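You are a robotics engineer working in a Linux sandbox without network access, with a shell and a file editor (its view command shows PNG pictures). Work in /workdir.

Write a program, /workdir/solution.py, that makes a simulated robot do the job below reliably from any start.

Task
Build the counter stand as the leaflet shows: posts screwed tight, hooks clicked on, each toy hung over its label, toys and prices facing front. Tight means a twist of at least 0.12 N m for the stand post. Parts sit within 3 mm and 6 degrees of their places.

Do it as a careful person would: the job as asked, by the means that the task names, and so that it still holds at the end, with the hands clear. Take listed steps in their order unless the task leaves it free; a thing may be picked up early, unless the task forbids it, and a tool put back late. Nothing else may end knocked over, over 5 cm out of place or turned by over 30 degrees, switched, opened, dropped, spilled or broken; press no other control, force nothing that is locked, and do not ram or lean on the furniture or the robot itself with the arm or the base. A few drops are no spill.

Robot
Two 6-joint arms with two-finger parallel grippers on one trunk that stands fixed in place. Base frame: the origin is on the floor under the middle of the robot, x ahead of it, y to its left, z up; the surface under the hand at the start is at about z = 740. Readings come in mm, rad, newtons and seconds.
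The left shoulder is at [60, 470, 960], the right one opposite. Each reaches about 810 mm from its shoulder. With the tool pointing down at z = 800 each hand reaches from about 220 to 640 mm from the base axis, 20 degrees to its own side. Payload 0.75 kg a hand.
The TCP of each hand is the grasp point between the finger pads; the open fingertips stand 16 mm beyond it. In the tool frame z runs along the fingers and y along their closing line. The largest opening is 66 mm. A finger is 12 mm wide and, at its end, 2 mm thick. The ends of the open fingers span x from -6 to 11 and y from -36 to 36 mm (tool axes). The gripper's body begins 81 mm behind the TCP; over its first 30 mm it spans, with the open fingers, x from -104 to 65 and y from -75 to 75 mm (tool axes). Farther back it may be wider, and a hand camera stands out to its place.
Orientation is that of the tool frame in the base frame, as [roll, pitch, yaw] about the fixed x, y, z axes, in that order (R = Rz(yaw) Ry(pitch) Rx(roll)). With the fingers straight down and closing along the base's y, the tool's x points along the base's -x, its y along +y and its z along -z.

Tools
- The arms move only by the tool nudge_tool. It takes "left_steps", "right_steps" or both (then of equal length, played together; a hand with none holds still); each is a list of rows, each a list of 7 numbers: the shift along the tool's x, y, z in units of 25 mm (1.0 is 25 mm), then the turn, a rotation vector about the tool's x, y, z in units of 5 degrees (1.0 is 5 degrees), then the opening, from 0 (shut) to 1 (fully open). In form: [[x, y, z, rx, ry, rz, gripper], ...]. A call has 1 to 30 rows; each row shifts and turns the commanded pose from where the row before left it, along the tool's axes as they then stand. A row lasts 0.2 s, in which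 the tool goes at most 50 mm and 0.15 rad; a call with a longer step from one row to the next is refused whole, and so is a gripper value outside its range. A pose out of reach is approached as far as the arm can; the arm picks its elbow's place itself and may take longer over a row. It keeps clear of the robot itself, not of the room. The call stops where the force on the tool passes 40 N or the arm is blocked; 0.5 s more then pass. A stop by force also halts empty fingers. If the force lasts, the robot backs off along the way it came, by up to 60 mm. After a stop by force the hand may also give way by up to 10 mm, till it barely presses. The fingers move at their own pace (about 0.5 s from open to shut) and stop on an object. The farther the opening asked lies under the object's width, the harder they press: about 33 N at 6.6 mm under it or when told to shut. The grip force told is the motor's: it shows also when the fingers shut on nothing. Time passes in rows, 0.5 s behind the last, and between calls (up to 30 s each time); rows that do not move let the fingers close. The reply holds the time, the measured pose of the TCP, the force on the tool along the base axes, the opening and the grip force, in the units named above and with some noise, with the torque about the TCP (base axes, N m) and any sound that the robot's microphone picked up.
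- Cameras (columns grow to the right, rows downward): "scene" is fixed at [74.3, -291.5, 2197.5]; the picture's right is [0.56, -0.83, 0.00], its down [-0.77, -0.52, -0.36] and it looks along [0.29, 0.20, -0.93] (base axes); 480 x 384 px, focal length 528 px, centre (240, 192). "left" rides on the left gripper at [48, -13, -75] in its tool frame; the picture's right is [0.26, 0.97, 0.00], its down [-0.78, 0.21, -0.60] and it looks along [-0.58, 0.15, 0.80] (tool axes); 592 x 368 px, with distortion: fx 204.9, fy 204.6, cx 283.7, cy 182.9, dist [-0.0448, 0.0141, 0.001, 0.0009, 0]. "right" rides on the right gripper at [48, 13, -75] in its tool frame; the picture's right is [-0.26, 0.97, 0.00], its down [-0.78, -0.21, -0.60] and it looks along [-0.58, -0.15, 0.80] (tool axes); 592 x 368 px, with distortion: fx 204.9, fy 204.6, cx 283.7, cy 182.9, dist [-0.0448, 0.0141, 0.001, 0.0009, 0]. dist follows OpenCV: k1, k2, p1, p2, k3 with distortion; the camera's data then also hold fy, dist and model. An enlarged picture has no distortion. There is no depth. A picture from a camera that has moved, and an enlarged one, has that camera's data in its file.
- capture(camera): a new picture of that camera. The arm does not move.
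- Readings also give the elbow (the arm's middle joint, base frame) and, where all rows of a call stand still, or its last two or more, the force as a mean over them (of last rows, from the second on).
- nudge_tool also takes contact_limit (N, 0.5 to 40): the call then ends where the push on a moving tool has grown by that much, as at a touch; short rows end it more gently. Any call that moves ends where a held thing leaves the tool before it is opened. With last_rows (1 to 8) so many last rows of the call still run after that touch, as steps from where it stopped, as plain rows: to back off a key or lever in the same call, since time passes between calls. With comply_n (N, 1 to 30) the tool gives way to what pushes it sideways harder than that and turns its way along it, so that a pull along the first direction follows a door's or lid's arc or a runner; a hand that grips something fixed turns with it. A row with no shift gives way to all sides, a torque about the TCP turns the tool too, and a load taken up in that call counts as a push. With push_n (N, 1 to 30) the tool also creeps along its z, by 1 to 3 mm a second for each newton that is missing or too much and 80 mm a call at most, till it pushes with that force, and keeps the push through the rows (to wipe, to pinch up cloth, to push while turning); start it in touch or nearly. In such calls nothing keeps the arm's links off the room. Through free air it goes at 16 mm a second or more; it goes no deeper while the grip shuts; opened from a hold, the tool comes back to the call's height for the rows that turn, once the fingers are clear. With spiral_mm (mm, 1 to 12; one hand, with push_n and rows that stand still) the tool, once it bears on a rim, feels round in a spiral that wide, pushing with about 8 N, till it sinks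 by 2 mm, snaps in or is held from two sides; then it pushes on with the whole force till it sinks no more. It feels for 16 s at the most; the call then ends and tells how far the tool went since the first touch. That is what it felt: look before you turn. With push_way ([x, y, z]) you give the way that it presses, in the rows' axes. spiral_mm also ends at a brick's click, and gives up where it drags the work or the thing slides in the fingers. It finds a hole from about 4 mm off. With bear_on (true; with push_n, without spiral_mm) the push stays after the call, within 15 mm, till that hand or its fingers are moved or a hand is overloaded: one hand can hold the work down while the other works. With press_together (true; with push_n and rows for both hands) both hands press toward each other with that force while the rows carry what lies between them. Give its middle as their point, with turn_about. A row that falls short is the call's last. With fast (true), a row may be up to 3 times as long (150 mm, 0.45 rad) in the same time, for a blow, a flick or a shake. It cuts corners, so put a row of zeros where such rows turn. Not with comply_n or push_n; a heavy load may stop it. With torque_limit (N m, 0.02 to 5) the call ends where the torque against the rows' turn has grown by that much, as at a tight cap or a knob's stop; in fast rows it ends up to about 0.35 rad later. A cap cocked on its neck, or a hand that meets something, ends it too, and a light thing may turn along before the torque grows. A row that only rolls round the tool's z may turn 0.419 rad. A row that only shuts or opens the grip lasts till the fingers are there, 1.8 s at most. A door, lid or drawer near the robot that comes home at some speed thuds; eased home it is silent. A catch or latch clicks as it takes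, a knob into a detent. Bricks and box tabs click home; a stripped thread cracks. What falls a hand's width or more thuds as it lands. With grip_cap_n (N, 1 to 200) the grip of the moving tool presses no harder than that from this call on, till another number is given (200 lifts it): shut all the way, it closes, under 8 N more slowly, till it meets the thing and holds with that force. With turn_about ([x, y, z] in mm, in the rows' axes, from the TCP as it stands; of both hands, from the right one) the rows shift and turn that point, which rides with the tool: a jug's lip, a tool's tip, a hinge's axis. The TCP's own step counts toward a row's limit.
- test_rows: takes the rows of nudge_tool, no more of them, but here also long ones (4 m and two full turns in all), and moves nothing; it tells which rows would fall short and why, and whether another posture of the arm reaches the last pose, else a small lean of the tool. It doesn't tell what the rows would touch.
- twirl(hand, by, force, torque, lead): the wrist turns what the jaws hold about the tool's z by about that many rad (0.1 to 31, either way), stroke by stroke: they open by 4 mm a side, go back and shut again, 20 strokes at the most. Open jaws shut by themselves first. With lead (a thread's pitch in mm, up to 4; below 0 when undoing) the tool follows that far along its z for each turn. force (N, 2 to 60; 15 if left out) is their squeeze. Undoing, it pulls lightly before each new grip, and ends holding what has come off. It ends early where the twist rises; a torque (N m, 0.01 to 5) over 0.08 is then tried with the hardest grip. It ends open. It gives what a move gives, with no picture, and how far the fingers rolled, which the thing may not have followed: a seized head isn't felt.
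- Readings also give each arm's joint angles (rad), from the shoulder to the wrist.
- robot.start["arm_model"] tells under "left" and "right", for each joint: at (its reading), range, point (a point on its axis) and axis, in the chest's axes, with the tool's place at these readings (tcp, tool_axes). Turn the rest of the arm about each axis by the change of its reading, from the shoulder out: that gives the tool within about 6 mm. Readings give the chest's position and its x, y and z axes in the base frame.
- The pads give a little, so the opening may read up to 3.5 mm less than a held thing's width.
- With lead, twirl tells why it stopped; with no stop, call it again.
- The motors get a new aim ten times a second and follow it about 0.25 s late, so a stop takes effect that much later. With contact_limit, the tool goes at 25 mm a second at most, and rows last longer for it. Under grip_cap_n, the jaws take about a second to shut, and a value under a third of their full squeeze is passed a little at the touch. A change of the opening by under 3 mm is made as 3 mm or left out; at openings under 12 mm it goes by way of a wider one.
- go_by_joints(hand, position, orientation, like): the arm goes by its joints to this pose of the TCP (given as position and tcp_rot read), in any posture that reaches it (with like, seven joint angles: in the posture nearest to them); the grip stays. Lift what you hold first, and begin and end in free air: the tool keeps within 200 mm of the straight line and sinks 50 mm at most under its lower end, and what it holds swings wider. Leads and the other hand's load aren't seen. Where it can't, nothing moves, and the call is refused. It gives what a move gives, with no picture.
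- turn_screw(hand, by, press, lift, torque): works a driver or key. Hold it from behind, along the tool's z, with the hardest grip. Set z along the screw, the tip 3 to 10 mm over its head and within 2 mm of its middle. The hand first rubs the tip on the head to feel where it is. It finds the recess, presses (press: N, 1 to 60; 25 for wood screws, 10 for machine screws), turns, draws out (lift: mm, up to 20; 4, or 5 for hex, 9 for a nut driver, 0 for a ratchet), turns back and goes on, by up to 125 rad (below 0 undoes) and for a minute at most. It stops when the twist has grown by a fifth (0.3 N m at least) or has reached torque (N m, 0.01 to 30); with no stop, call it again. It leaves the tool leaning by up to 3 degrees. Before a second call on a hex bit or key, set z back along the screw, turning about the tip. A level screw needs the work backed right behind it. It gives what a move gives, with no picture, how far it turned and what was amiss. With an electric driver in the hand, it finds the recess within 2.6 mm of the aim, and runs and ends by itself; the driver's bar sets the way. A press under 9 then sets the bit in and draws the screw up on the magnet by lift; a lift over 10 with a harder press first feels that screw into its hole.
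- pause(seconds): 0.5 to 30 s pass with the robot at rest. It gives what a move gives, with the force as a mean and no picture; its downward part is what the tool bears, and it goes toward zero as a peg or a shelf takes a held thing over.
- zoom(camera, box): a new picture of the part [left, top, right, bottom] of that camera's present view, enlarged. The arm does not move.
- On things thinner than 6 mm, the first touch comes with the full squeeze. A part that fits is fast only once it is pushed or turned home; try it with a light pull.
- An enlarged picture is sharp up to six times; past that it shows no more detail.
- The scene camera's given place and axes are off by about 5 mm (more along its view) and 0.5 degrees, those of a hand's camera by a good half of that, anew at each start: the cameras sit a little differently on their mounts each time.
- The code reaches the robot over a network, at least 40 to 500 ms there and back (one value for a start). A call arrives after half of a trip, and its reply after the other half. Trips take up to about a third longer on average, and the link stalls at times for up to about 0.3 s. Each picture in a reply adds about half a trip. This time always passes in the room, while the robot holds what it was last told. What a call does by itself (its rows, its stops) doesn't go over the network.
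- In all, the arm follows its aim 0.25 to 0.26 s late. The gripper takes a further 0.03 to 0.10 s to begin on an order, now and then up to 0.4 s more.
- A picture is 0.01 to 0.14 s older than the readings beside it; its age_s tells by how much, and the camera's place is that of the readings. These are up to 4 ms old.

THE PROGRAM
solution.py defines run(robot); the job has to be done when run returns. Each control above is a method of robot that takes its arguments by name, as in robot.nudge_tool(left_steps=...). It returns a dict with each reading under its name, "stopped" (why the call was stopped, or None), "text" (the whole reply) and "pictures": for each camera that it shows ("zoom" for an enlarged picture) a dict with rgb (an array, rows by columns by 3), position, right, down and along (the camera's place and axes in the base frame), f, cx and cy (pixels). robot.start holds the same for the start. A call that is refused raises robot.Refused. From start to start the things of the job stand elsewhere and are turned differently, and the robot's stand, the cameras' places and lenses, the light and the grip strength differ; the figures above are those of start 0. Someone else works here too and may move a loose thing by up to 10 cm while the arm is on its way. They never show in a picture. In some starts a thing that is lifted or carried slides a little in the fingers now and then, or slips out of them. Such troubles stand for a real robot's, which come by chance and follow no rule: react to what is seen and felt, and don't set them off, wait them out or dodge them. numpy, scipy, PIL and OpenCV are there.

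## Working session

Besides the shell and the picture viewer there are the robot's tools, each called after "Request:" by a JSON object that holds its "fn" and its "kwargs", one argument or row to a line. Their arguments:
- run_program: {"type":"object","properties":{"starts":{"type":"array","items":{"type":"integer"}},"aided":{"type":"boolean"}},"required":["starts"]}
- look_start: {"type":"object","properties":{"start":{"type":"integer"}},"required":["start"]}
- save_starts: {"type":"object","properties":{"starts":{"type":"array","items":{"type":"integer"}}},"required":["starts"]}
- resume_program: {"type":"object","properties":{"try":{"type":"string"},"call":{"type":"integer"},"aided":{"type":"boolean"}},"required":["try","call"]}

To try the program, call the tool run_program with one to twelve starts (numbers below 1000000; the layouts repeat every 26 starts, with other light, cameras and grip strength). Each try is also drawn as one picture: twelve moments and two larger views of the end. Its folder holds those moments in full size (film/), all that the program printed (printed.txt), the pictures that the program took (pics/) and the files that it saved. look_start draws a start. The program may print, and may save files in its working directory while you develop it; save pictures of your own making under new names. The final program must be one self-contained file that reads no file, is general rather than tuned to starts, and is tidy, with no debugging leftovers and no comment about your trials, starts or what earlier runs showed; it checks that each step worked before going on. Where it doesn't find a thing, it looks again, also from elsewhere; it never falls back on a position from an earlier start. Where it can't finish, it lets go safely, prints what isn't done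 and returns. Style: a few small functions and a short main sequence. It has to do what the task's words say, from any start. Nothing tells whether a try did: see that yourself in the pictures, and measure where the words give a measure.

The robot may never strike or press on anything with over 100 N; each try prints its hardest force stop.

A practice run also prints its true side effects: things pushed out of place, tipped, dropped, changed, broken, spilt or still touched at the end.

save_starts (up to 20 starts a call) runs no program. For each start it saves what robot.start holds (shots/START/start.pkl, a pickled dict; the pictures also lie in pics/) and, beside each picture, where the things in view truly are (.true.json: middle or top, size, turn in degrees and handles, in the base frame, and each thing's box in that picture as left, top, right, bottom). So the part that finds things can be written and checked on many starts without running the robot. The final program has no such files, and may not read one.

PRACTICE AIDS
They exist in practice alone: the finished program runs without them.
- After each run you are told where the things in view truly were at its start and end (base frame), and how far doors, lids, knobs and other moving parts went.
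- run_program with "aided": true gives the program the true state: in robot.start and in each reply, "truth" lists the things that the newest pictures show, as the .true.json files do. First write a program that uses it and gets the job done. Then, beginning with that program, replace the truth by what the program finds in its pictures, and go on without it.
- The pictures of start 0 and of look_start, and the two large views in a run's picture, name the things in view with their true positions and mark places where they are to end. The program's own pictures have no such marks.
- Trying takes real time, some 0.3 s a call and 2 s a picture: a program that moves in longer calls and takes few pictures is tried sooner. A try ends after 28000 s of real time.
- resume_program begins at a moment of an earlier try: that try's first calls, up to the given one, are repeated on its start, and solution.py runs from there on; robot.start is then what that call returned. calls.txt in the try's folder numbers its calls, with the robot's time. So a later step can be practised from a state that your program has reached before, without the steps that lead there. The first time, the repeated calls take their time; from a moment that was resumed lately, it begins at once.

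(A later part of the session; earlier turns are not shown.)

```bash
cd /workdir && wc -l src/* && cat src/00* src/10* src/20* src/30*
```

```text
    31 src/00_head.py
    67 src/10_geometry.py
   154 src/20_shapes.py
    94 src/30_belief.py
   184 src/40_vision.py
    56 src/45_print.py
   366 src/50_arm.py
   120 src/60_world.py
   224 src/65_survey.py
   162 src/70_kinds.py
   323 src/80_handling.py
   103 src/85_fastening.py
   153 src/87_towing.py
    98 src/90_main.py
  2135 total
"""Builds the counter toy stand of the leaflet with two soft arms.

All places (the arms' links, the cameras, the parts) are frames of one Kalman filter, which is fed by fitting the
parts' known outlines to enlarged pictures. Each part is found, picked, handed over if need be, set into its place
and looked at again. Lengths are in mm and angles in rad; a part's front is its -y and its top its +z.
"""
import contextlib
import functools
import itertools
from dataclasses import dataclass

import cv2
import numpy as np
from numpy.lib.stride_tricks import sliding_window_view
from numpy.linalg import inv, norm
from scipy.optimize import linear_sum_assignment
from scipy.spatial import ConvexHull
from scipy.spatial.transform import Rotation

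DEG = np.pi / 180
X, Y, Z = np.eye(3)
TABLE = 740.0
RANDOM = np.random.default_rng(0)


class Mishap(Exception):
    """A step did not go as it should."""


class NoWay(Mishap):
    """A move cannot be planned, so nothing has moved."""
# ------------------------------------------------------------------------------------------------------- geometry

def unit(vector):
    vector = np.asarray(vector, float)
    return vector / (norm(vector, axis=-1, keepdims=True) + 1e-12)


def pose(place=(0, 0, 0), turn=(0, 0, 0)):
    """Rigid transform from a shift and a rotation vector. Like the functions below, it also takes stacks."""
    place, turn = np.broadcast_arrays(place, turn)
    result = np.zeros(place.shape[:-1] + (4, 4))
    result[..., :3, :3] = Rotation.from_rotvec(1.0 * turn.reshape(-1, 3)).as_matrix().reshape(place.shape + (3,))
    result[..., :3, 3], result[..., 3, 3] = place, 1
    return result


def facing(place, z, y):
    """The pose at `place` that has the given z axis, and its y axis as near to `y` as can be."""
    z, x = unit(z), unit(np.cross(y, z))
    top = np.stack(np.broadcast_arrays(x, np.cross(z, x), z, place), -1)
    return np.concatenate([top, 0 * top[..., :1, :] + [0, 0, 0, 1]], -2)


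def screw(motion):
    """The pose that a twist (three shifts, three turns) leads to."""
    half = pose(turn=motion[..., 3:] / 2)
    return half @ pose(motion[..., :3], motion[..., 3:] / 2)


def turn_of(transform):
    return Rotation.from_matrix(transform[..., :3, :3]).as_rotvec()


def twist_of(transform):
    turn = turn_of(transform)
    return np.concatenate([Rotation.from_rotvec(-turn / 2).apply(transform[..., :3, 3]), turn], -1)


def apply(transform, points):
    moved = np.atleast_2d(points) @ transform[..., :3, :3].swapaxes(-1, -2) + transform[..., None, :3, 3]
    return moved[..., 0, :] if np.ndim(points) == 1 else moved


def adjoint(transform):
    """The matrix that takes twists from the transform's inner axes to its outer ones."""
    x, y, z = transform[:3, 3]
    result = np.zeros((6, 6))
    result[:3, :3] = result[3:, 3:] = transform[:3, :3]
    result[:3, 3:] = np.array([[0, -z, y], [z, 0, -x], [-y, x, 0]]) @ transform[:3, :3]
    return result


def line(start, end, step):
    """Poses along the straight line from one pose to another, both included, about `step` mm apart."""
    shift, turn = end[:3, 3] - start[:3, 3], turn_of(inv(start) @ end)
    part = np.linspace(0, 1, 2 + int(max(norm(shift), 330 * norm(turn)) / step))[:, None]
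    return pose(part * shift) @ start @ pose(turn=part * turn)


def compass(count):
    """Level unit vectors all round."""
    return apply(pose(turn=np.arange(count)[:, None] * 2 * np.pi / count * Z), X)


def scatter(shift, turn):
    """Covariance of a twist, from standard deviations in mm and in degrees."""
    return np.diag(np.r_[np.ones(3) * shift, np.ones(3) * turn * DEG] ** 2)
# --------------------------------------------------------------------------------------------------------- shapes

PALE, WARM, ANY = (0.09, 0.58), (0.55, 9), (0.15, 9)


class Shape:
    """Convex solids with printed outlines (`marks`) on them. `clear` solids are in the way but don't show.

    `downs` are those of its directions that may point down while it rests on the table, and `tint` is the range
    in which its colour differs from the table's. In so many `turns` about its z it looks the same.
    """

    def __init__(self, solids, marks=(), clear=(), downs=(-Z,), tint=PALE, turns=1):
        hulls = [ConvexHull(corners) for corners in [*solids, *clear]]
        edges = [(hull.points[np.delete(corners, k)], hull.equations[[face, other], :3], number < len(solids))
                 for number, hull in enumerate(hulls) for face, corners in enumerate(hull.simplices)
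                 for k, other in enumerate(hull.neighbors[face])
                 if other > face and hull.equations[face, :3] @ hull.equations[other, :3] < 0.9995]
        edges += [(corners[[k - 1, k]], [normal, normal / 2], True)
                  for corners, normal in marks for k in range(len(corners))]
        self.ends, self.normals, self.shows = (np.array(column) for column in zip(*edges))
        self.sharp = (self.normals[:, 0] * self.normals[:, 1]).sum(1) < 0.8
        planes = [np.unique(hull.equations.round(4), axis=0) for hull in hulls]
        self.planes, self.opaque = np.vstack(planes), len(solids)
        self.first = np.cumsum([0] + [len(some) for some in planes[:-1]])
        self.low, self.high = self.ends.min((0, 1)), self.ends.max((0, 1))
        self.middle, self.radius = (self.low + self.high) / 2, norm(self.high - self.low) / 2
        self.turns = pose(turn=np.arange(turns)[:, None] * 2 * np.pi / turns * Z)
        self.tint, self.rests = tint, inv(facing(self.middle, -np.array(downs), [0.001, 1, 0.001]))
        self.rests[:, 2, 3] -= apply(self.rests, np.vstack(self.ends))[..., 2].min(1)

    def distance(self, points):
        """Lower bound of each point's distance from the shape, negative inside."""
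        return np.maximum.reduceat(self.planes[:, :3] @ points.T + self.planes[:, 3:], self.first).min(0)

    def hides(self, points, eye, grown):
        """Which points the shape, grown by so many mm, hides from the eye."""
        slope = (eye - points) @ self.planes[:, :3].T + 1e-9
        cut = (grown - points @ self.planes[:, :3].T - self.planes[:, 3]) / slope
        enters = np.maximum.reduceat(np.where(slope < 0, cut, 0), self.first, 1).clip(0)
        leaves = np.minimum.reduceat(np.where(slope > 0, cut, 1), self.first, 1).clip(None, 1)
        return (enters < leaves)[:, :self.opaque].any(1)

    def outline(self, eye, count):
        """Points spread evenly over the edges that the eye sees, and the edges' directions there."""
        faces = np.einsum("ijk,ik->ij", self.normals, eye - self.ends[:, 0]) > 0
        start, end = self.ends[self.shows & faces.any(1) & (self.sharp | ~faces.all(1))].swapaxes(0, 1)
        length = norm(unit(start - eye) - unit(end - eye), axis=1) + 1e-9
        total = np.cumsum(length)
        along = (np.arange(count) + 0.5) / count * total[-1]
        edge = np.searchsorted(total, along)
        points = start[edge] + (end - start)[edge] * ((total[edge] - along) / length[edge])[:, None]
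        seen = ~self.hides(points, eye, -0.12)
        return points[seen], unit(end - start)[edge[seen]]

    def mismatch(self, one, other):
        """The angle between two poses, leaving out turns that make no difference."""
        return norm(turn_of(inv(one @ self.turns) @ other), axis=1).min()

    def balls(self, step):
        """Small balls (x, y, z, radius) that stand for the shape when it is carried past other things."""
        edges = [np.linspace(start, end, 2 + int(2 * norm(end - start) / step)) for start, end in self.ends]
        grid = box(*(np.linspace(low, high, 3 + 2 * int((high - low) / step / 5))
                     for low, high in zip(self.low, self.high)))
        points = np.vstack([*edges, grid[self.distance(grid) < 0]])
        kept = np.unique((points / step).round(), axis=0, return_index=True)[1]
        return np.c_[points[kept], np.full(len(kept), step / 3)]


def box(xs, ys, zs):
    return np.array(list(itertools.product(xs, ys, zs)), float)


def both(value):
    return -value, value


def lathe(profile, x=0.0, y=0.0, sides=20):
    angles = np.arange(sides) * 2 * np.pi / sides
    return np.array([(x + r * np.cos(angle), y + r * np.sin(angle), z) for r, z in profile for angle in angles])


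def prism(outline, axis, *levels):
    return np.vstack([np.insert(np.array(outline, float), axis, level, 1) for level in levels])


def rod(start, end, radius):
    way = np.subtract(end, start)
    return apply(facing(start, way, X), lathe([(radius, 0), (radius, norm(way))], sides=12))


def oblong(us, vs, radius=0.0):
    """Outline of a rectangle, with rounded corners if a radius is given."""
    centres = box(np.subtract(us, both(radius)), np.subtract(vs, both(radius)), [0])[[3, 1, 0, 2], :2]
    return [centre + radius * np.array([np.cos(angle), np.sin(angle)]) for k, centre in enumerate(centres)
            for angle in (k + np.linspace(0, 1, 4 if radius else 1)) * np.pi / 2]


SLOTS = (-127.5, -42.5, 42.5, 127.5)
STUDS = both(172.0)
BASE = Shape([box(both(192), both(68), (0, 12)), *(lathe([(4, 11), (4, 24), (3, 25)], x, 42) for x in STUDS)],
             [(prism(oblong((x - 33, x + 33), (-60, -24)), 2, 12), Z) for x in SLOTS], tint=ANY)
POST = Shape([lathe([(14, 0), (14, 15.5), (10, 19)]), lathe([(10, 19), (10, 142)]),
              lathe([(6, 142), (6, 211), (3, 220)])], downs=[-Z, (1, 0, 0.03)], turns=18)
BAR = Shape([box(both(180), (-13.5, -10), (0, 22)), *(lathe([(10, 0), (10, 50)], x) for x in STUDS),
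             *(prism([(x + s * 13.5, 22), (x + s * 16, 25), (x + s * 18, 25), (x + s * 19, 22)], 1, -13.5, -10)
               for x in SLOTS for s in both(1))],
            [*((lathe([(6.3, z)], x), way) for x in STUDS for z, way in ((0, -Z), (50, Z))),
             *((prism(oblong((x - 10.5, x + 10.5), (2, 18)), 1, -13.5), -Y) for x in SLOTS)], downs=[-Z, -Y, Y])
HEADER = Shape([box(both(162), both(2), (0, 60)), *(lathe([(10, 0), (10, 29), (7, 32)], x) for x in STUDS)],
               downs=[-Z, (0, 1, 0.1)], tint=WARM, turns=2)
HOOK = Shape([prism([(-5.3, 3), (-2.3, 3), (-2.3, -17), (-4.7, -20), (-5.3, -20)], 0, -12, 12),
              prism([(5.3, 3), (2.3, 3), (2.3, -12), (4.7, -15), (5.3, -15)], 0, -12, 12),
              box(both(12), both(5.3), (0, 3)),
              rod((0, -5.3, -15.7), (0, -67.3, -15.7), 1.5), rod((0, -67.3, -15.7), (0, -76.3, -10.7), 1.5),
              rod((0, -4.3, -0.8), (0, -14.3, 11.8), 1.5), rod((0, -14.3, 11.8), (0, -80, 11.8), 1.5),
              prism([(-8, 9), (8, 9), (8, 24), (6, 28), (-6, 28), (-8, 24)], 1, -82.7, -80)],
             downs=[(0, -0.04, -1), (-1, -0.05, 0), (1, -0.05, 0), (0, 0.22, 1)])
CARD = Shape([prism(oblong(both(36), both(56), 5), 1, -0.8, 0.8)],
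             [(prism(oblong(both(13), (38, 47), 3.4), 1, 0.8 * side), side * Y) for side in both(1)],
             [prism(oblong(both(23), (-42, 16), 9), 1, -21.2, -0.8)], [-Y, Y, -Z, (1.7, -1, 0), (-1.7, -1, 0)], ANY)
PRICE = Shape([box(both(26), both(5.5), (0, 26))], downs=[-Z, Y])
POST_RACK = Shape([box(both(65), both(30), (0, 14)), *(lathe([(4, 13), (4, 26)], x) for x in both(38))],
                  tint=WARM, turns=2)
HOOK_RACK = Shape([box(both(92), both(37), (0, 8)), box(both(92), (20.3, 23.8), (7, 41.5))], tint=WARM)
CARD_RACK = Shape([box(both(86), both(49), (0, 10)),
                   *(box(both(86), (y + 1.3 * side, y + 7 * side), (9, 20)) for y in both(32) for side in both(1))],
                  tint=WARM, turns=2)
RACKS = POST_RACK, HOOK_RACK, CARD_RACK
STOWED = {(POST_RACK, POST): pose(box(both(38), [0], [14])),
          (HOOK_RACK, HOOK): pose(box((-69, -23, 23, 69), [22], [41.5]), 3 * DEG * X)}
EASEL = pose(2 * Z, -31 * DEG * X)
LEAFLET = Shape([prism([(0, 2), (200, 2), (155, 260)], 0, -211, 211)],
                [(apply(EASEL, prism(oblong((x, x + 80.8), zs), 1, 0)), -EASEL[:3, 1])
                 for x in (-202, -40.4, 121.2) for zs in ((7, 138), (138, 269))], tint=ANY)

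FINGER_SECTIONS = [(15, (-1, 8.5), (-0.5, 1.4)), (-28, (-16, 18), (3, 19.3)), (-47, (-33, 25), (3.6, 23)),
                   (-80, (-25, 17), (4, 23))]
FINGERS = [Shape([np.vstack([box(xs, side * np.array(ys), [z]) for z, xs, ys in pair])
                  for pair in itertools.pairwise(FINGER_SECTIONS)]) for side in both(1)]
FINGERTIPS = Shape([np.vstack([box(xs, side * (33 + np.array(ys)), [z]) for z, xs, ys in FINGER_SECTIONS[:2]])
                    for side in both(1)])
KNUCKLES = Shape([box((-33, 25), (36 * side, 56 * side), (-80, -28)) for side in both(1)])
PALM = Shape([box((-32, 22), both(75), (-105, -78)), box((20, 65), both(27), (-115, -71)),
              box((-104, -30), both(25), (-135, -92)), box((-40, 22), both(27), (-215, -100))])
FOREARM = Shape([box(both(25), both(32), (-320, 15))])
UPPER_ARM = Shape([box(both(25), both(35), (-20, 320)), box((0, 85), both(35), (275, 325))])
TRUNK = [Shape([box((-500, 183), both(620), (760, 836))]), Shape([box((-245, -165), both(45), (830, 1700))]),
         *(Shape([box((-60, 140), (y - 85, y + 85), (830, 990))]) for y in both(470))]
UNEXPLORED = Shape([], clear=[box((180, 1000), both(900), (600, TABLE))])
BRINK = Shape([], clear=[box(both(2000), (-30, 2000), (600, 1000))])
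TABLE_TOP = Shape([box((-500, 1500), both(1500), (600, TABLE))])
WALLS = [Shape([box((915, 1500), both(1500), (600, 1800))]), Shape([box((100, 1500), (-1500, -630), (600, 1800))])]
FURNITURE = [(shape, np.eye(4)) for shape in (TABLE_TOP, *TRUNK, *WALLS)]
# ----------------------------------------------------------------------------------------- where things are believed

class Belief:
    """One Kalman filter over the small errors of all frames."""

    def __init__(self):
        self.frames, self.cov = [], np.zeros((0, 0))

    def update(self, jacobian, weight, pull):
        """Takes in a measurement of `jacobian @ errors`, given as an information matrix and vector."""
        shared = self.cov @ jacobian.T
        gain = shared @ inv(np.eye(6) + weight @ jacobian @ shared)
        self.cov -= gain @ weight @ shared.T
        self.cov = (self.cov + self.cov.T) / 2
        for frame, step in zip(self.frames, screw((gain @ pull).reshape(-1, 6))):
            frame.local = frame.local @ step


class Frame:
    """A pose that hangs on a parent frame (None: the room) by an uncertain transform and a known joint."""

    def __init__(self, belief, parent, local, cov):
        self.belief, self.parent, self.local, self.joint = belief, parent, local, np.eye(4)
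        self.rows = slice(len(belief.cov), len(belief.cov) + 6)
        belief.frames.append(self)
        belief.cov = np.pad(belief.cov, (0, 6))
        self.loosen(cov)

    @property
    def pose(self):
        return (self.parent.pose @ self.local if self.parent else self.local) @ self.joint

    def jacobian(self):
        result = self.parent.jacobian() if self.parent else np.zeros((6, len(self.belief.cov)))
        result[:, self.rows] = adjoint(self.pose @ self.joint.T)
        return result

    def seen_from(self, other):
        """The pose in the other frame, its covariance in its own axes, and its Jacobian by all errors."""
        own = self.pose
        jacobian = adjoint(inv(own)) @ (self.jacobian() - (other.jacobian() if other else 0))
        return inv(other.pose) @ own if other else own, jacobian @ self.belief.cov @ jacobian.T, jacobian

    def loosen(self, cov, axes=None):
        """Adds uncertainty, given in the frame's own axes or in those of a pose in the room."""
        change = np.eye(6) if axes is None else adjoint(inv(self.pose) @ axes)
        self.belief.cov[self.rows, self.rows] += change @ cov @ change.T

    def fade(self, kept):
        self.belief.cov[self.rows] *= kept
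        self.belief.cov[:, self.rows] *= kept

    def put(self, parent, local, cov, axes=None):
        """Forgets all about this frame and starts anew."""
        self.parent, self.local = parent, local
        self.fade(0)
        self.loosen(cov, axes)

    def relabel(self, turn):
        """Turns the frame's own axes."""
        change, cov, self.local = adjoint(inv(turn)), self.belief.cov, self.local @ turn
        cov[self.rows] = change @ cov[self.rows]
        cov[:, self.rows] = cov[:, self.rows] @ change.T

    def hang_on(self, parent):
        """Makes the frame move with another one from now on."""
        self.local, cov, jacobian = self.seen_from(parent)
        self.parent, shared = parent, jacobian @ self.belief.cov
        shared[:, self.rows] = cov
        self.belief.cov[self.rows], self.belief.cov[:, self.rows] = shared, shared.T


class Body(Frame):
    """A thing on the table. It counts as an obstacle only while it is `known` where it is."""
    spread, propped, looks, home = 12.0, 0.0, np.zeros((4, 1)), np.eye(4)

    def __init__(self, belief, name, shape):
        super().__init__(belief, None, np.eye(4), scatter(0, 0))
        self.name, self.shape, self.known = name, shape, False

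    @property
    def middle(self):
        return apply(self.pose, self.shape.middle)

    def read_print(self, picture, placed, screens):
        """Takes in what is printed on the body, where that matters."""

    def doubt(self, placed, eye):
        """Covariance, in its own axes, of a pose at which the body was glimpsed resting on the table."""
        middle, slant = apply(placed, self.shape.middle), self.propped / self.shape.radius / DEG
        cov = scatter((self.spread, self.spread, 0.1), (slant + 0.03, slant + 0.03, 4 / self.shape.radius / DEG))
        cov[:3, :3] += np.outer(unit(eye - middle), unit(eye - middle)) * self.propped ** 2
        change = adjoint(inv(placed) @ pose(middle))
        return change @ cov @ change.T
```

```bash
cd /workdir && cat src/40* src/45*
```

```text
# ------------------------------------------------------------------------------------- fitting outlines to pictures

DIRECTIONS = 8
LIGHT = ((np.arange(256) / 255) ** 2.2).astype("f4")


def camera_pose(data):
    left, _, right = np.linalg.svd(np.array([data["right"], data["down"], data["along"]]).T)
    return np.r_[np.c_[left @ right, data["position"]], [[0, 0, 0, 1]]]


def edge_maps(rgb):
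    """For each of some directions, how surely (0 to 255) an edge runs that way near each pixel."""
    tone = cv2.GaussianBlur(np.sqrt(rgb.astype("f4") + 10) * 20, (0, 0), 0.9)
    dx, dy = cv2.Sobel(tone, -1, 1, 0, scale=1 / 8), cv2.Sobel(tone, -1, 0, 1, scale=1 / 8)
    xx, xy, yy = (cv2.transform(product, np.ones((1, 3))) for product in (dx * dx, dx * dy, dy * dy))
    sure, maps = 255 * (xx + yy) / (xx + yy + 9), []
    for angle in np.arange(DIRECTIONS, dtype="f4") * np.pi / DIRECTIONS:
        share = (xx * np.sin(angle) ** 2 - xy * np.sin(2 * angle) + yy * np.cos(angle) ** 2) / (xx + yy + 1e-3)
        response = (sure * np.square(np.square(share))).astype("u1")
        maps.append(cv2.GaussianBlur(cv2.dilate(response, np.ones((3, 3), "u1")), (0, 0), 1))
    return np.array(maps)


def windows_on(maps, reach):
    """For each pixel of the edge maps, and for some beyond their border, the square that reaches so far round it."""
    side = 2 * reach + 1
    return sliding_window_view(np.pad(maps, [(0, 0), (side, side), (side, side)], "edge"), (side, side), axis=(1, 2))


@dataclass
class Fit:
    """A pose in the camera, the share of the outline that shows there, and the pose's information matrix."""
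    pose: np.ndarray
    share: float
    weight: np.ndarray
    surprise: float
    merit: float


class Picture:
    """An enlarged picture, which is free of distortion."""

    def __init__(self, data):
        self.rgb, self.focal, self.centre = data["rgb"], data["f"], np.array([data["cx"], data["cy"]]) - 0.5
        self.size = np.array(self.rgb.shape[1::-1])
        self.light, self.maps = cv2.GaussianBlur(LIGHT[self.rgb], (0, 0), 0.6), {}

    def project(self, points):
        return points[..., :2] / points[..., 2:].clip(1) * self.focal + self.centre

    def holds(self, points):
        pixels = self.project(points)
        return (points[:, 2] > 35) & (pixels > 3).all(1) & (pixels < self.size - 4).all(1)

    def light_at(self, pixels):
        return cv2.remap(self.light, pixels.astype("f4"), None, cv2.INTER_CUBIC, borderMode=cv2.BORDER_REPLICATE)

    def flow(self, placed, points):
        """How the pixels of a body's points move with a twist of the body."""
        seen = apply(placed, points)
        shift = (placed[:2, :3] - (seen[:, :2] / seen[:, 2:])[..., None] * placed[2, :3]) / seen[:, 2:, None]
        return self.focal * np.concatenate([shift, np.cross(points[:, None], shift)], -1)

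    def outline(self, shape, placed, screens, count):
        """At most `count` points of a shape's outline that lie in the picture and behind none of the screens."""
        points, ways = shape.outline(inv(placed)[:3, 3], 4 * count)
        kept = np.flatnonzero(self.holds(apply(placed, points)))
        kept = kept[::1 + len(kept) // (2 * count)]
        kept = kept[~hidden(apply(placed, points[kept]), np.zeros(3), screens)]
        kept = kept[np.linspace(0, len(kept) - 1, min(count, len(kept))).astype(int)]
        return points[kept], ways[kept]

    def nearest_edges(self, pixels, normals, reach):
        """How far along each normal the likeliest edge lies, and how sure (0 to 1) it is."""
        offsets = np.arange(-reach - 1, reach + 1.1, 0.5)
        lanes = [self.light_at((pixels + side * normals[:, ::-1] * [1, -1])[:, None]
                               + normals[:, None] * offsets[:, None]) for side in (-1.5, 0, 1.5)]
        light = sum(lanes) / 3
        slope = norm(light[:, 2:] - light[:, :-2], axis=2)
        before, peak, after = slope[:, :-2], slope[:, 1:-1], slope[:, 2:]
        across = peak - norm(lanes[2] - lanes[0], axis=2)[:, 2:-2] / 3
        contrast = across.clip(0) * 116 / (light[:, 2:-2].mean(2).clip(0) + 0.003) ** 0.545
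        sure = ((peak > before) & (peak >= after) & (contrast > 2.5)) * contrast / (contrast + 12)
        best = np.arange(len(pixels)), (sure * np.exp(-(offsets[2:-2] / reach) ** 2)).argmax(1)
        exact = offsets[2:-2] + ((before - after) / np.minimum(before + after - 2 * peak, -1e-6)).clip(-1, 1) / 4
        return exact[best], sure[best]

    def edges(self, scale):
        if scale not in self.maps:
            small = cv2.resize(self.rgb, None, fx=1 / scale, fy=1 / scale, interpolation=cv2.INTER_AREA)
            self.maps[scale] = edge_maps(small)
        return self.maps[scale]

    def directions(self, placed, points, ways):
        x, y = (self.project(apply(placed, points + ways)) - self.project(apply(placed, points))).T
        return np.rint(np.arctan2(y, x) * DIRECTIONS / np.pi).astype(int) % DIRECTIONS

    def slide(self, windows, scale, placed, *probes):
        """The best (score, pose) that comes of sliding a body about; each probe is some of its points and their maps."""
        scores, reach, placed = 1.0, windows.shape[-1] // 2, placed.copy()
        for points, maps in probes:
            cells = ((self.project(apply(placed, points)) + 0.5) // scale).astype(int) + reach + 1
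            columns, rows = cells.clip(0, np.subtract(windows.shape[2:0:-1], 1)).T
            scores *= windows[maps, rows, columns].sum(0, dtype="u2") / np.float32(255 * len(points) + 1)
        _, score, _, spot = cv2.minMaxLoc(scores)
        placed[:2, 3] += (np.array(spot) - reach) * scale * apply(placed, probes[0][0])[:, 2].mean() / self.focal
        return score, placed

    def search(self, shape, placed, cov, screens, count):
        """Tries poses round the given one, each at all shifts near by. Returns (score, pose) of the best few."""
        points, ways = self.outline(shape, placed, screens, 100)
        if len(points) < 15:
            return []
        flow = self.flow(placed, points)
        warp = flow - flow.mean(0)
        wander = 2 * np.sqrt(np.linalg.eigvalsh(flow.mean(0) @ cov @ flow.mean(0).T)[-1]) + 3
        scale = int(np.clip(max(np.sqrt((warp @ cov * warp).sum() / len(warp)) / 3, wander / 16) + 0.5, 1, 6))
        windows = windows_on(self.edges(scale), min(int(wander / scale) + 1, 24))
        draws = RANDOM.multivariate_normal(np.zeros(6), cov, count, check_valid="ignore")
        tried = placed @ screw(draws * np.linspace(0, 2, count)[:, None] ** 0.5)
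        results = [self.slide(windows, scale, trial, (points, self.directions(trial, points, ways))) for trial in tried]
        return self.distinct(results, points, 2 * scale)

    def distinct(self, results, points, apart):
        """The best three of some (score, pose) whose points lie so many pixels apart."""
        results = sorted(results, key=lambda result: -result[0])
        pixels, kept = [self.project(apply(placed, points)) for _, placed in results], []
        for k, (score, _) in enumerate(results):
            if len(kept) < 3 and score > 0.85 * results[0][0] and all(
                    norm(pixels[k] - pixels[other], axis=1).mean() > apart for other in kept):
                kept.append(k)
        return [results[k] for k in kept]

    def refine(self, shape, placed, expected, cov, screens):
        """Pulls an outline that lies nearly right onto the picture's edges."""
        points, ways = self.outline(shape, placed, screens, 220)
        if len(points) < 25:
            return Fit(placed, 0, 0 * cov, 0, -1)
        stiffness, scale = inv(cov), self.focal / apply(placed, points)[:, 2].mean()
        blur = np.hypot(0.4, 0.15 * scale)
        for reach in (5, 4, 3, 2, 2):
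            pixels = self.project(apply(placed, points))
            normals = unit(self.project(apply(placed, points + 0.1 * ways)) - pixels)[:, ::-1] * [1, -1]
            offsets, sure = self.nearest_edges(pixels, normals, reach)
            flow = np.einsum("ij,ijk->ik", normals, self.flow(placed, points))
            error, left = twist_of(inv(expected) @ placed), offsets
            for _ in range(4):
                trust = sure / (1 + (left / max(reach / 3, blur)) ** 2) * 30 / len(points) / blur ** 2
                weight = flow.T * trust @ flow
                step = np.linalg.solve(weight + stiffness, flow.T @ (trust * offsets) - stiffness @ error)
                left = offsets - flow @ step
            placed = placed @ screw(step)
        error = twist_of(inv(expected) @ placed)
        share = np.mean(np.minimum(3 * sure, 1) / (1 + (left / (2 * blur)) ** 4))
        gaps, surprise = norm(np.diff(pixels, axis=0), axis=1), error @ stiffness @ error
        length = gaps.clip(0, 3 * np.median(gaps)).sum() / (6 * shape.radius * scale)
        return Fit(placed, share, weight, surprise, (share - 0.25) * length - 0.012 * surprise)

    def fit(self, shape, expected, cov, screens):
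        """The likeliest pose of a shape, given where it is expected in the camera and how surely."""
        found, corners = [(0, expected)], box(*zip(shape.low, shape.high))
        flow = self.flow(expected, corners[apply(expected, corners)[:, 2] > 35])
        warp = flow - flow.sum(0) / max(len(flow), 1)
        rounds = 1 + np.digitize((warp @ cov * warp).sum() / 8, [4 ** 2, 14 ** 2, 50 ** 2])
        for k in range(rounds):
            found = self.distinct([result for _, placed in found for result in
                                   self.search(shape, placed, cov / 8 ** k, screens, 30 if k else 30 * rounds)],
                                  corners, 3)
        fits = [self.refine(shape, placed, expected, cov, screens) for _, placed in found + [(0, expected)]]
        return max(fits, key=lambda fit: fit.merit)


def hidden(points, eye, screens, grown=0.8):
    """Which points lie behind one of the screens (shape, pose) for the eye."""
    result = np.zeros(len(points), bool)
    rays = unit(points - eye)
    for shape, placed in screens:
        middle = apply(placed, shape.middle) - eye
        near = ~result & (middle @ middle - (rays @ middle).clip(0) ** 2 < (shape.radius + grown) ** 2)
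        if near.any():
            back = inv(placed)
            result[near] = shape.hides(apply(back, points[near]), apply(back, eye), grown)
    return result
# ------------------------------------------------------------------------------------------- reading what is printed

TOYS = [("MONKEY", 25, 27), ("BOUNCY BALLS", 27.5, 107), ("SPIN TOPS", 26.5, 58), ("LITTLE FISH", 26.5, 170)]


def ink_of(shape, *lines):
    """The ink on a shape's broad face, at 2 pixels a mm. Each line is (words, left, right, top, bottom)."""
    face = np.zeros((2 * (shape.high - shape.low))[::-2].round().astype(int), "f4")
    for words, *bounds in lines:
        ink = cv2.putText(np.zeros((90, 700), "u1"), words, (10, 65), cv2.FONT_HERSHEY_SIMPLEX, 2, 255, 7)
        x, y, width, height = cv2.boundingRect(ink)
        left, right, top, bottom = np.rint(np.multiply(bounds, [2, 2, -2, -2]) + 2 * shape.high[[0, 0, 2, 2]]).astype(int)
        face[top:bottom, left:right] = cv2.resize(ink[y:y + height, x:x + width], (right - left, bottom - top),
                                                  interpolation=cv2.INTER_AREA)
    return cv2.GaussianBlur(face, (0, 0), 1.2)


def face_in(picture, shape, placed, screens):
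    """A straight view of the broad face that a shape turns to the camera, and a mask of what shows of it."""
    xs, zs = (np.arange(shape.high[k] - 0.25, shape.low[k], -0.5) for k in (0, 2))
    side = np.sign(inv(placed)[1, 3])
    points = apply(placed, box(zs, [side * shape.high[1]], side * xs)[:, ::-1])
    shows = (picture.holds(points) & ~hidden(points, np.zeros(3), screens, 2)).reshape(len(zs), -1)
    pixels = picture.project(points).astype("f4").reshape(len(zs), -1, 2)
    return cv2.remap(picture.rgb, pixels, None, cv2.INTER_CUBIC), np.pad(shows[6:-6, 6:-6], 6)


def agreement(rgb, shows, ink):
    """How well (-1 to 1) the fine dark strokes on a face agree with the ink that is expected there."""
    grey = rgb[..., 1].astype("f4") + 5
    dark = cv2.GaussianBlur(1 - grey / cv2.morphologyEx(grey, cv2.MORPH_CLOSE, np.ones((11, 11))), (0, 0), 1)
    return unit(dark[shows] - dark[shows].mean()) @ unit(ink[shows] - ink[shows].mean()) if shows.sum() > 150 else 0


CARD_INKS = [ink_of(CARD, (title, -26.5, 26.5, 33.5, bottom), ("I" * 24, -15.5, 17, -16.5, -31), ("3+", -29, -20.5, -38.5, -47.5))
             for title, bottom, _ in TOYS]
FRONT_INK = cv2.blur(ink_of(CARD, ("###", -21, 21, 35, 21), ("I" * 20, -24, 24, -46, -53)), (9, 5))
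PRICE_INK = ink_of(PRICE, ("9", -17.5, -8.5, 16.5, 6.5), ("90", -7, 2, 12.5, 7))


def read_card(rgb, shows, front):
    """How much a face looks like each toy's card: the front by its colour, the back by its title and bar code."""
    hue, saturation, _ = cv2.cvtColor(rgb, cv2.COLOR_RGB2HSV)[shows].T.astype(int)
    rows, coloured = np.arange(len(rgb))[:, None], saturation > 85
    if front:
        shares = np.array([np.mean(coloured & (abs(hue - toy[2]) < 8)) for toy in TOYS])
        return np.sqrt(shares) * (0.4 + agreement(rgb, shows, FRONT_INK))
    title, bar_code = shows & (rows > 46) & (rows < 57), shows & (rows > 130)
    scores = np.array([agreement(rgb, title, ink) + agreement(rgb, bar_code, ink) for ink in CARD_INKS])
    return scores / 2 - coloured.mean()


def read_price(rgb, shows, front):
    """How much a face looks like a price holder's printed front, or like its blank back."""
    printed = agreement(rgb, shows, PRICE_INK)
    return np.array([printed if front else 0.7 - max(printed, 0.35)])
```

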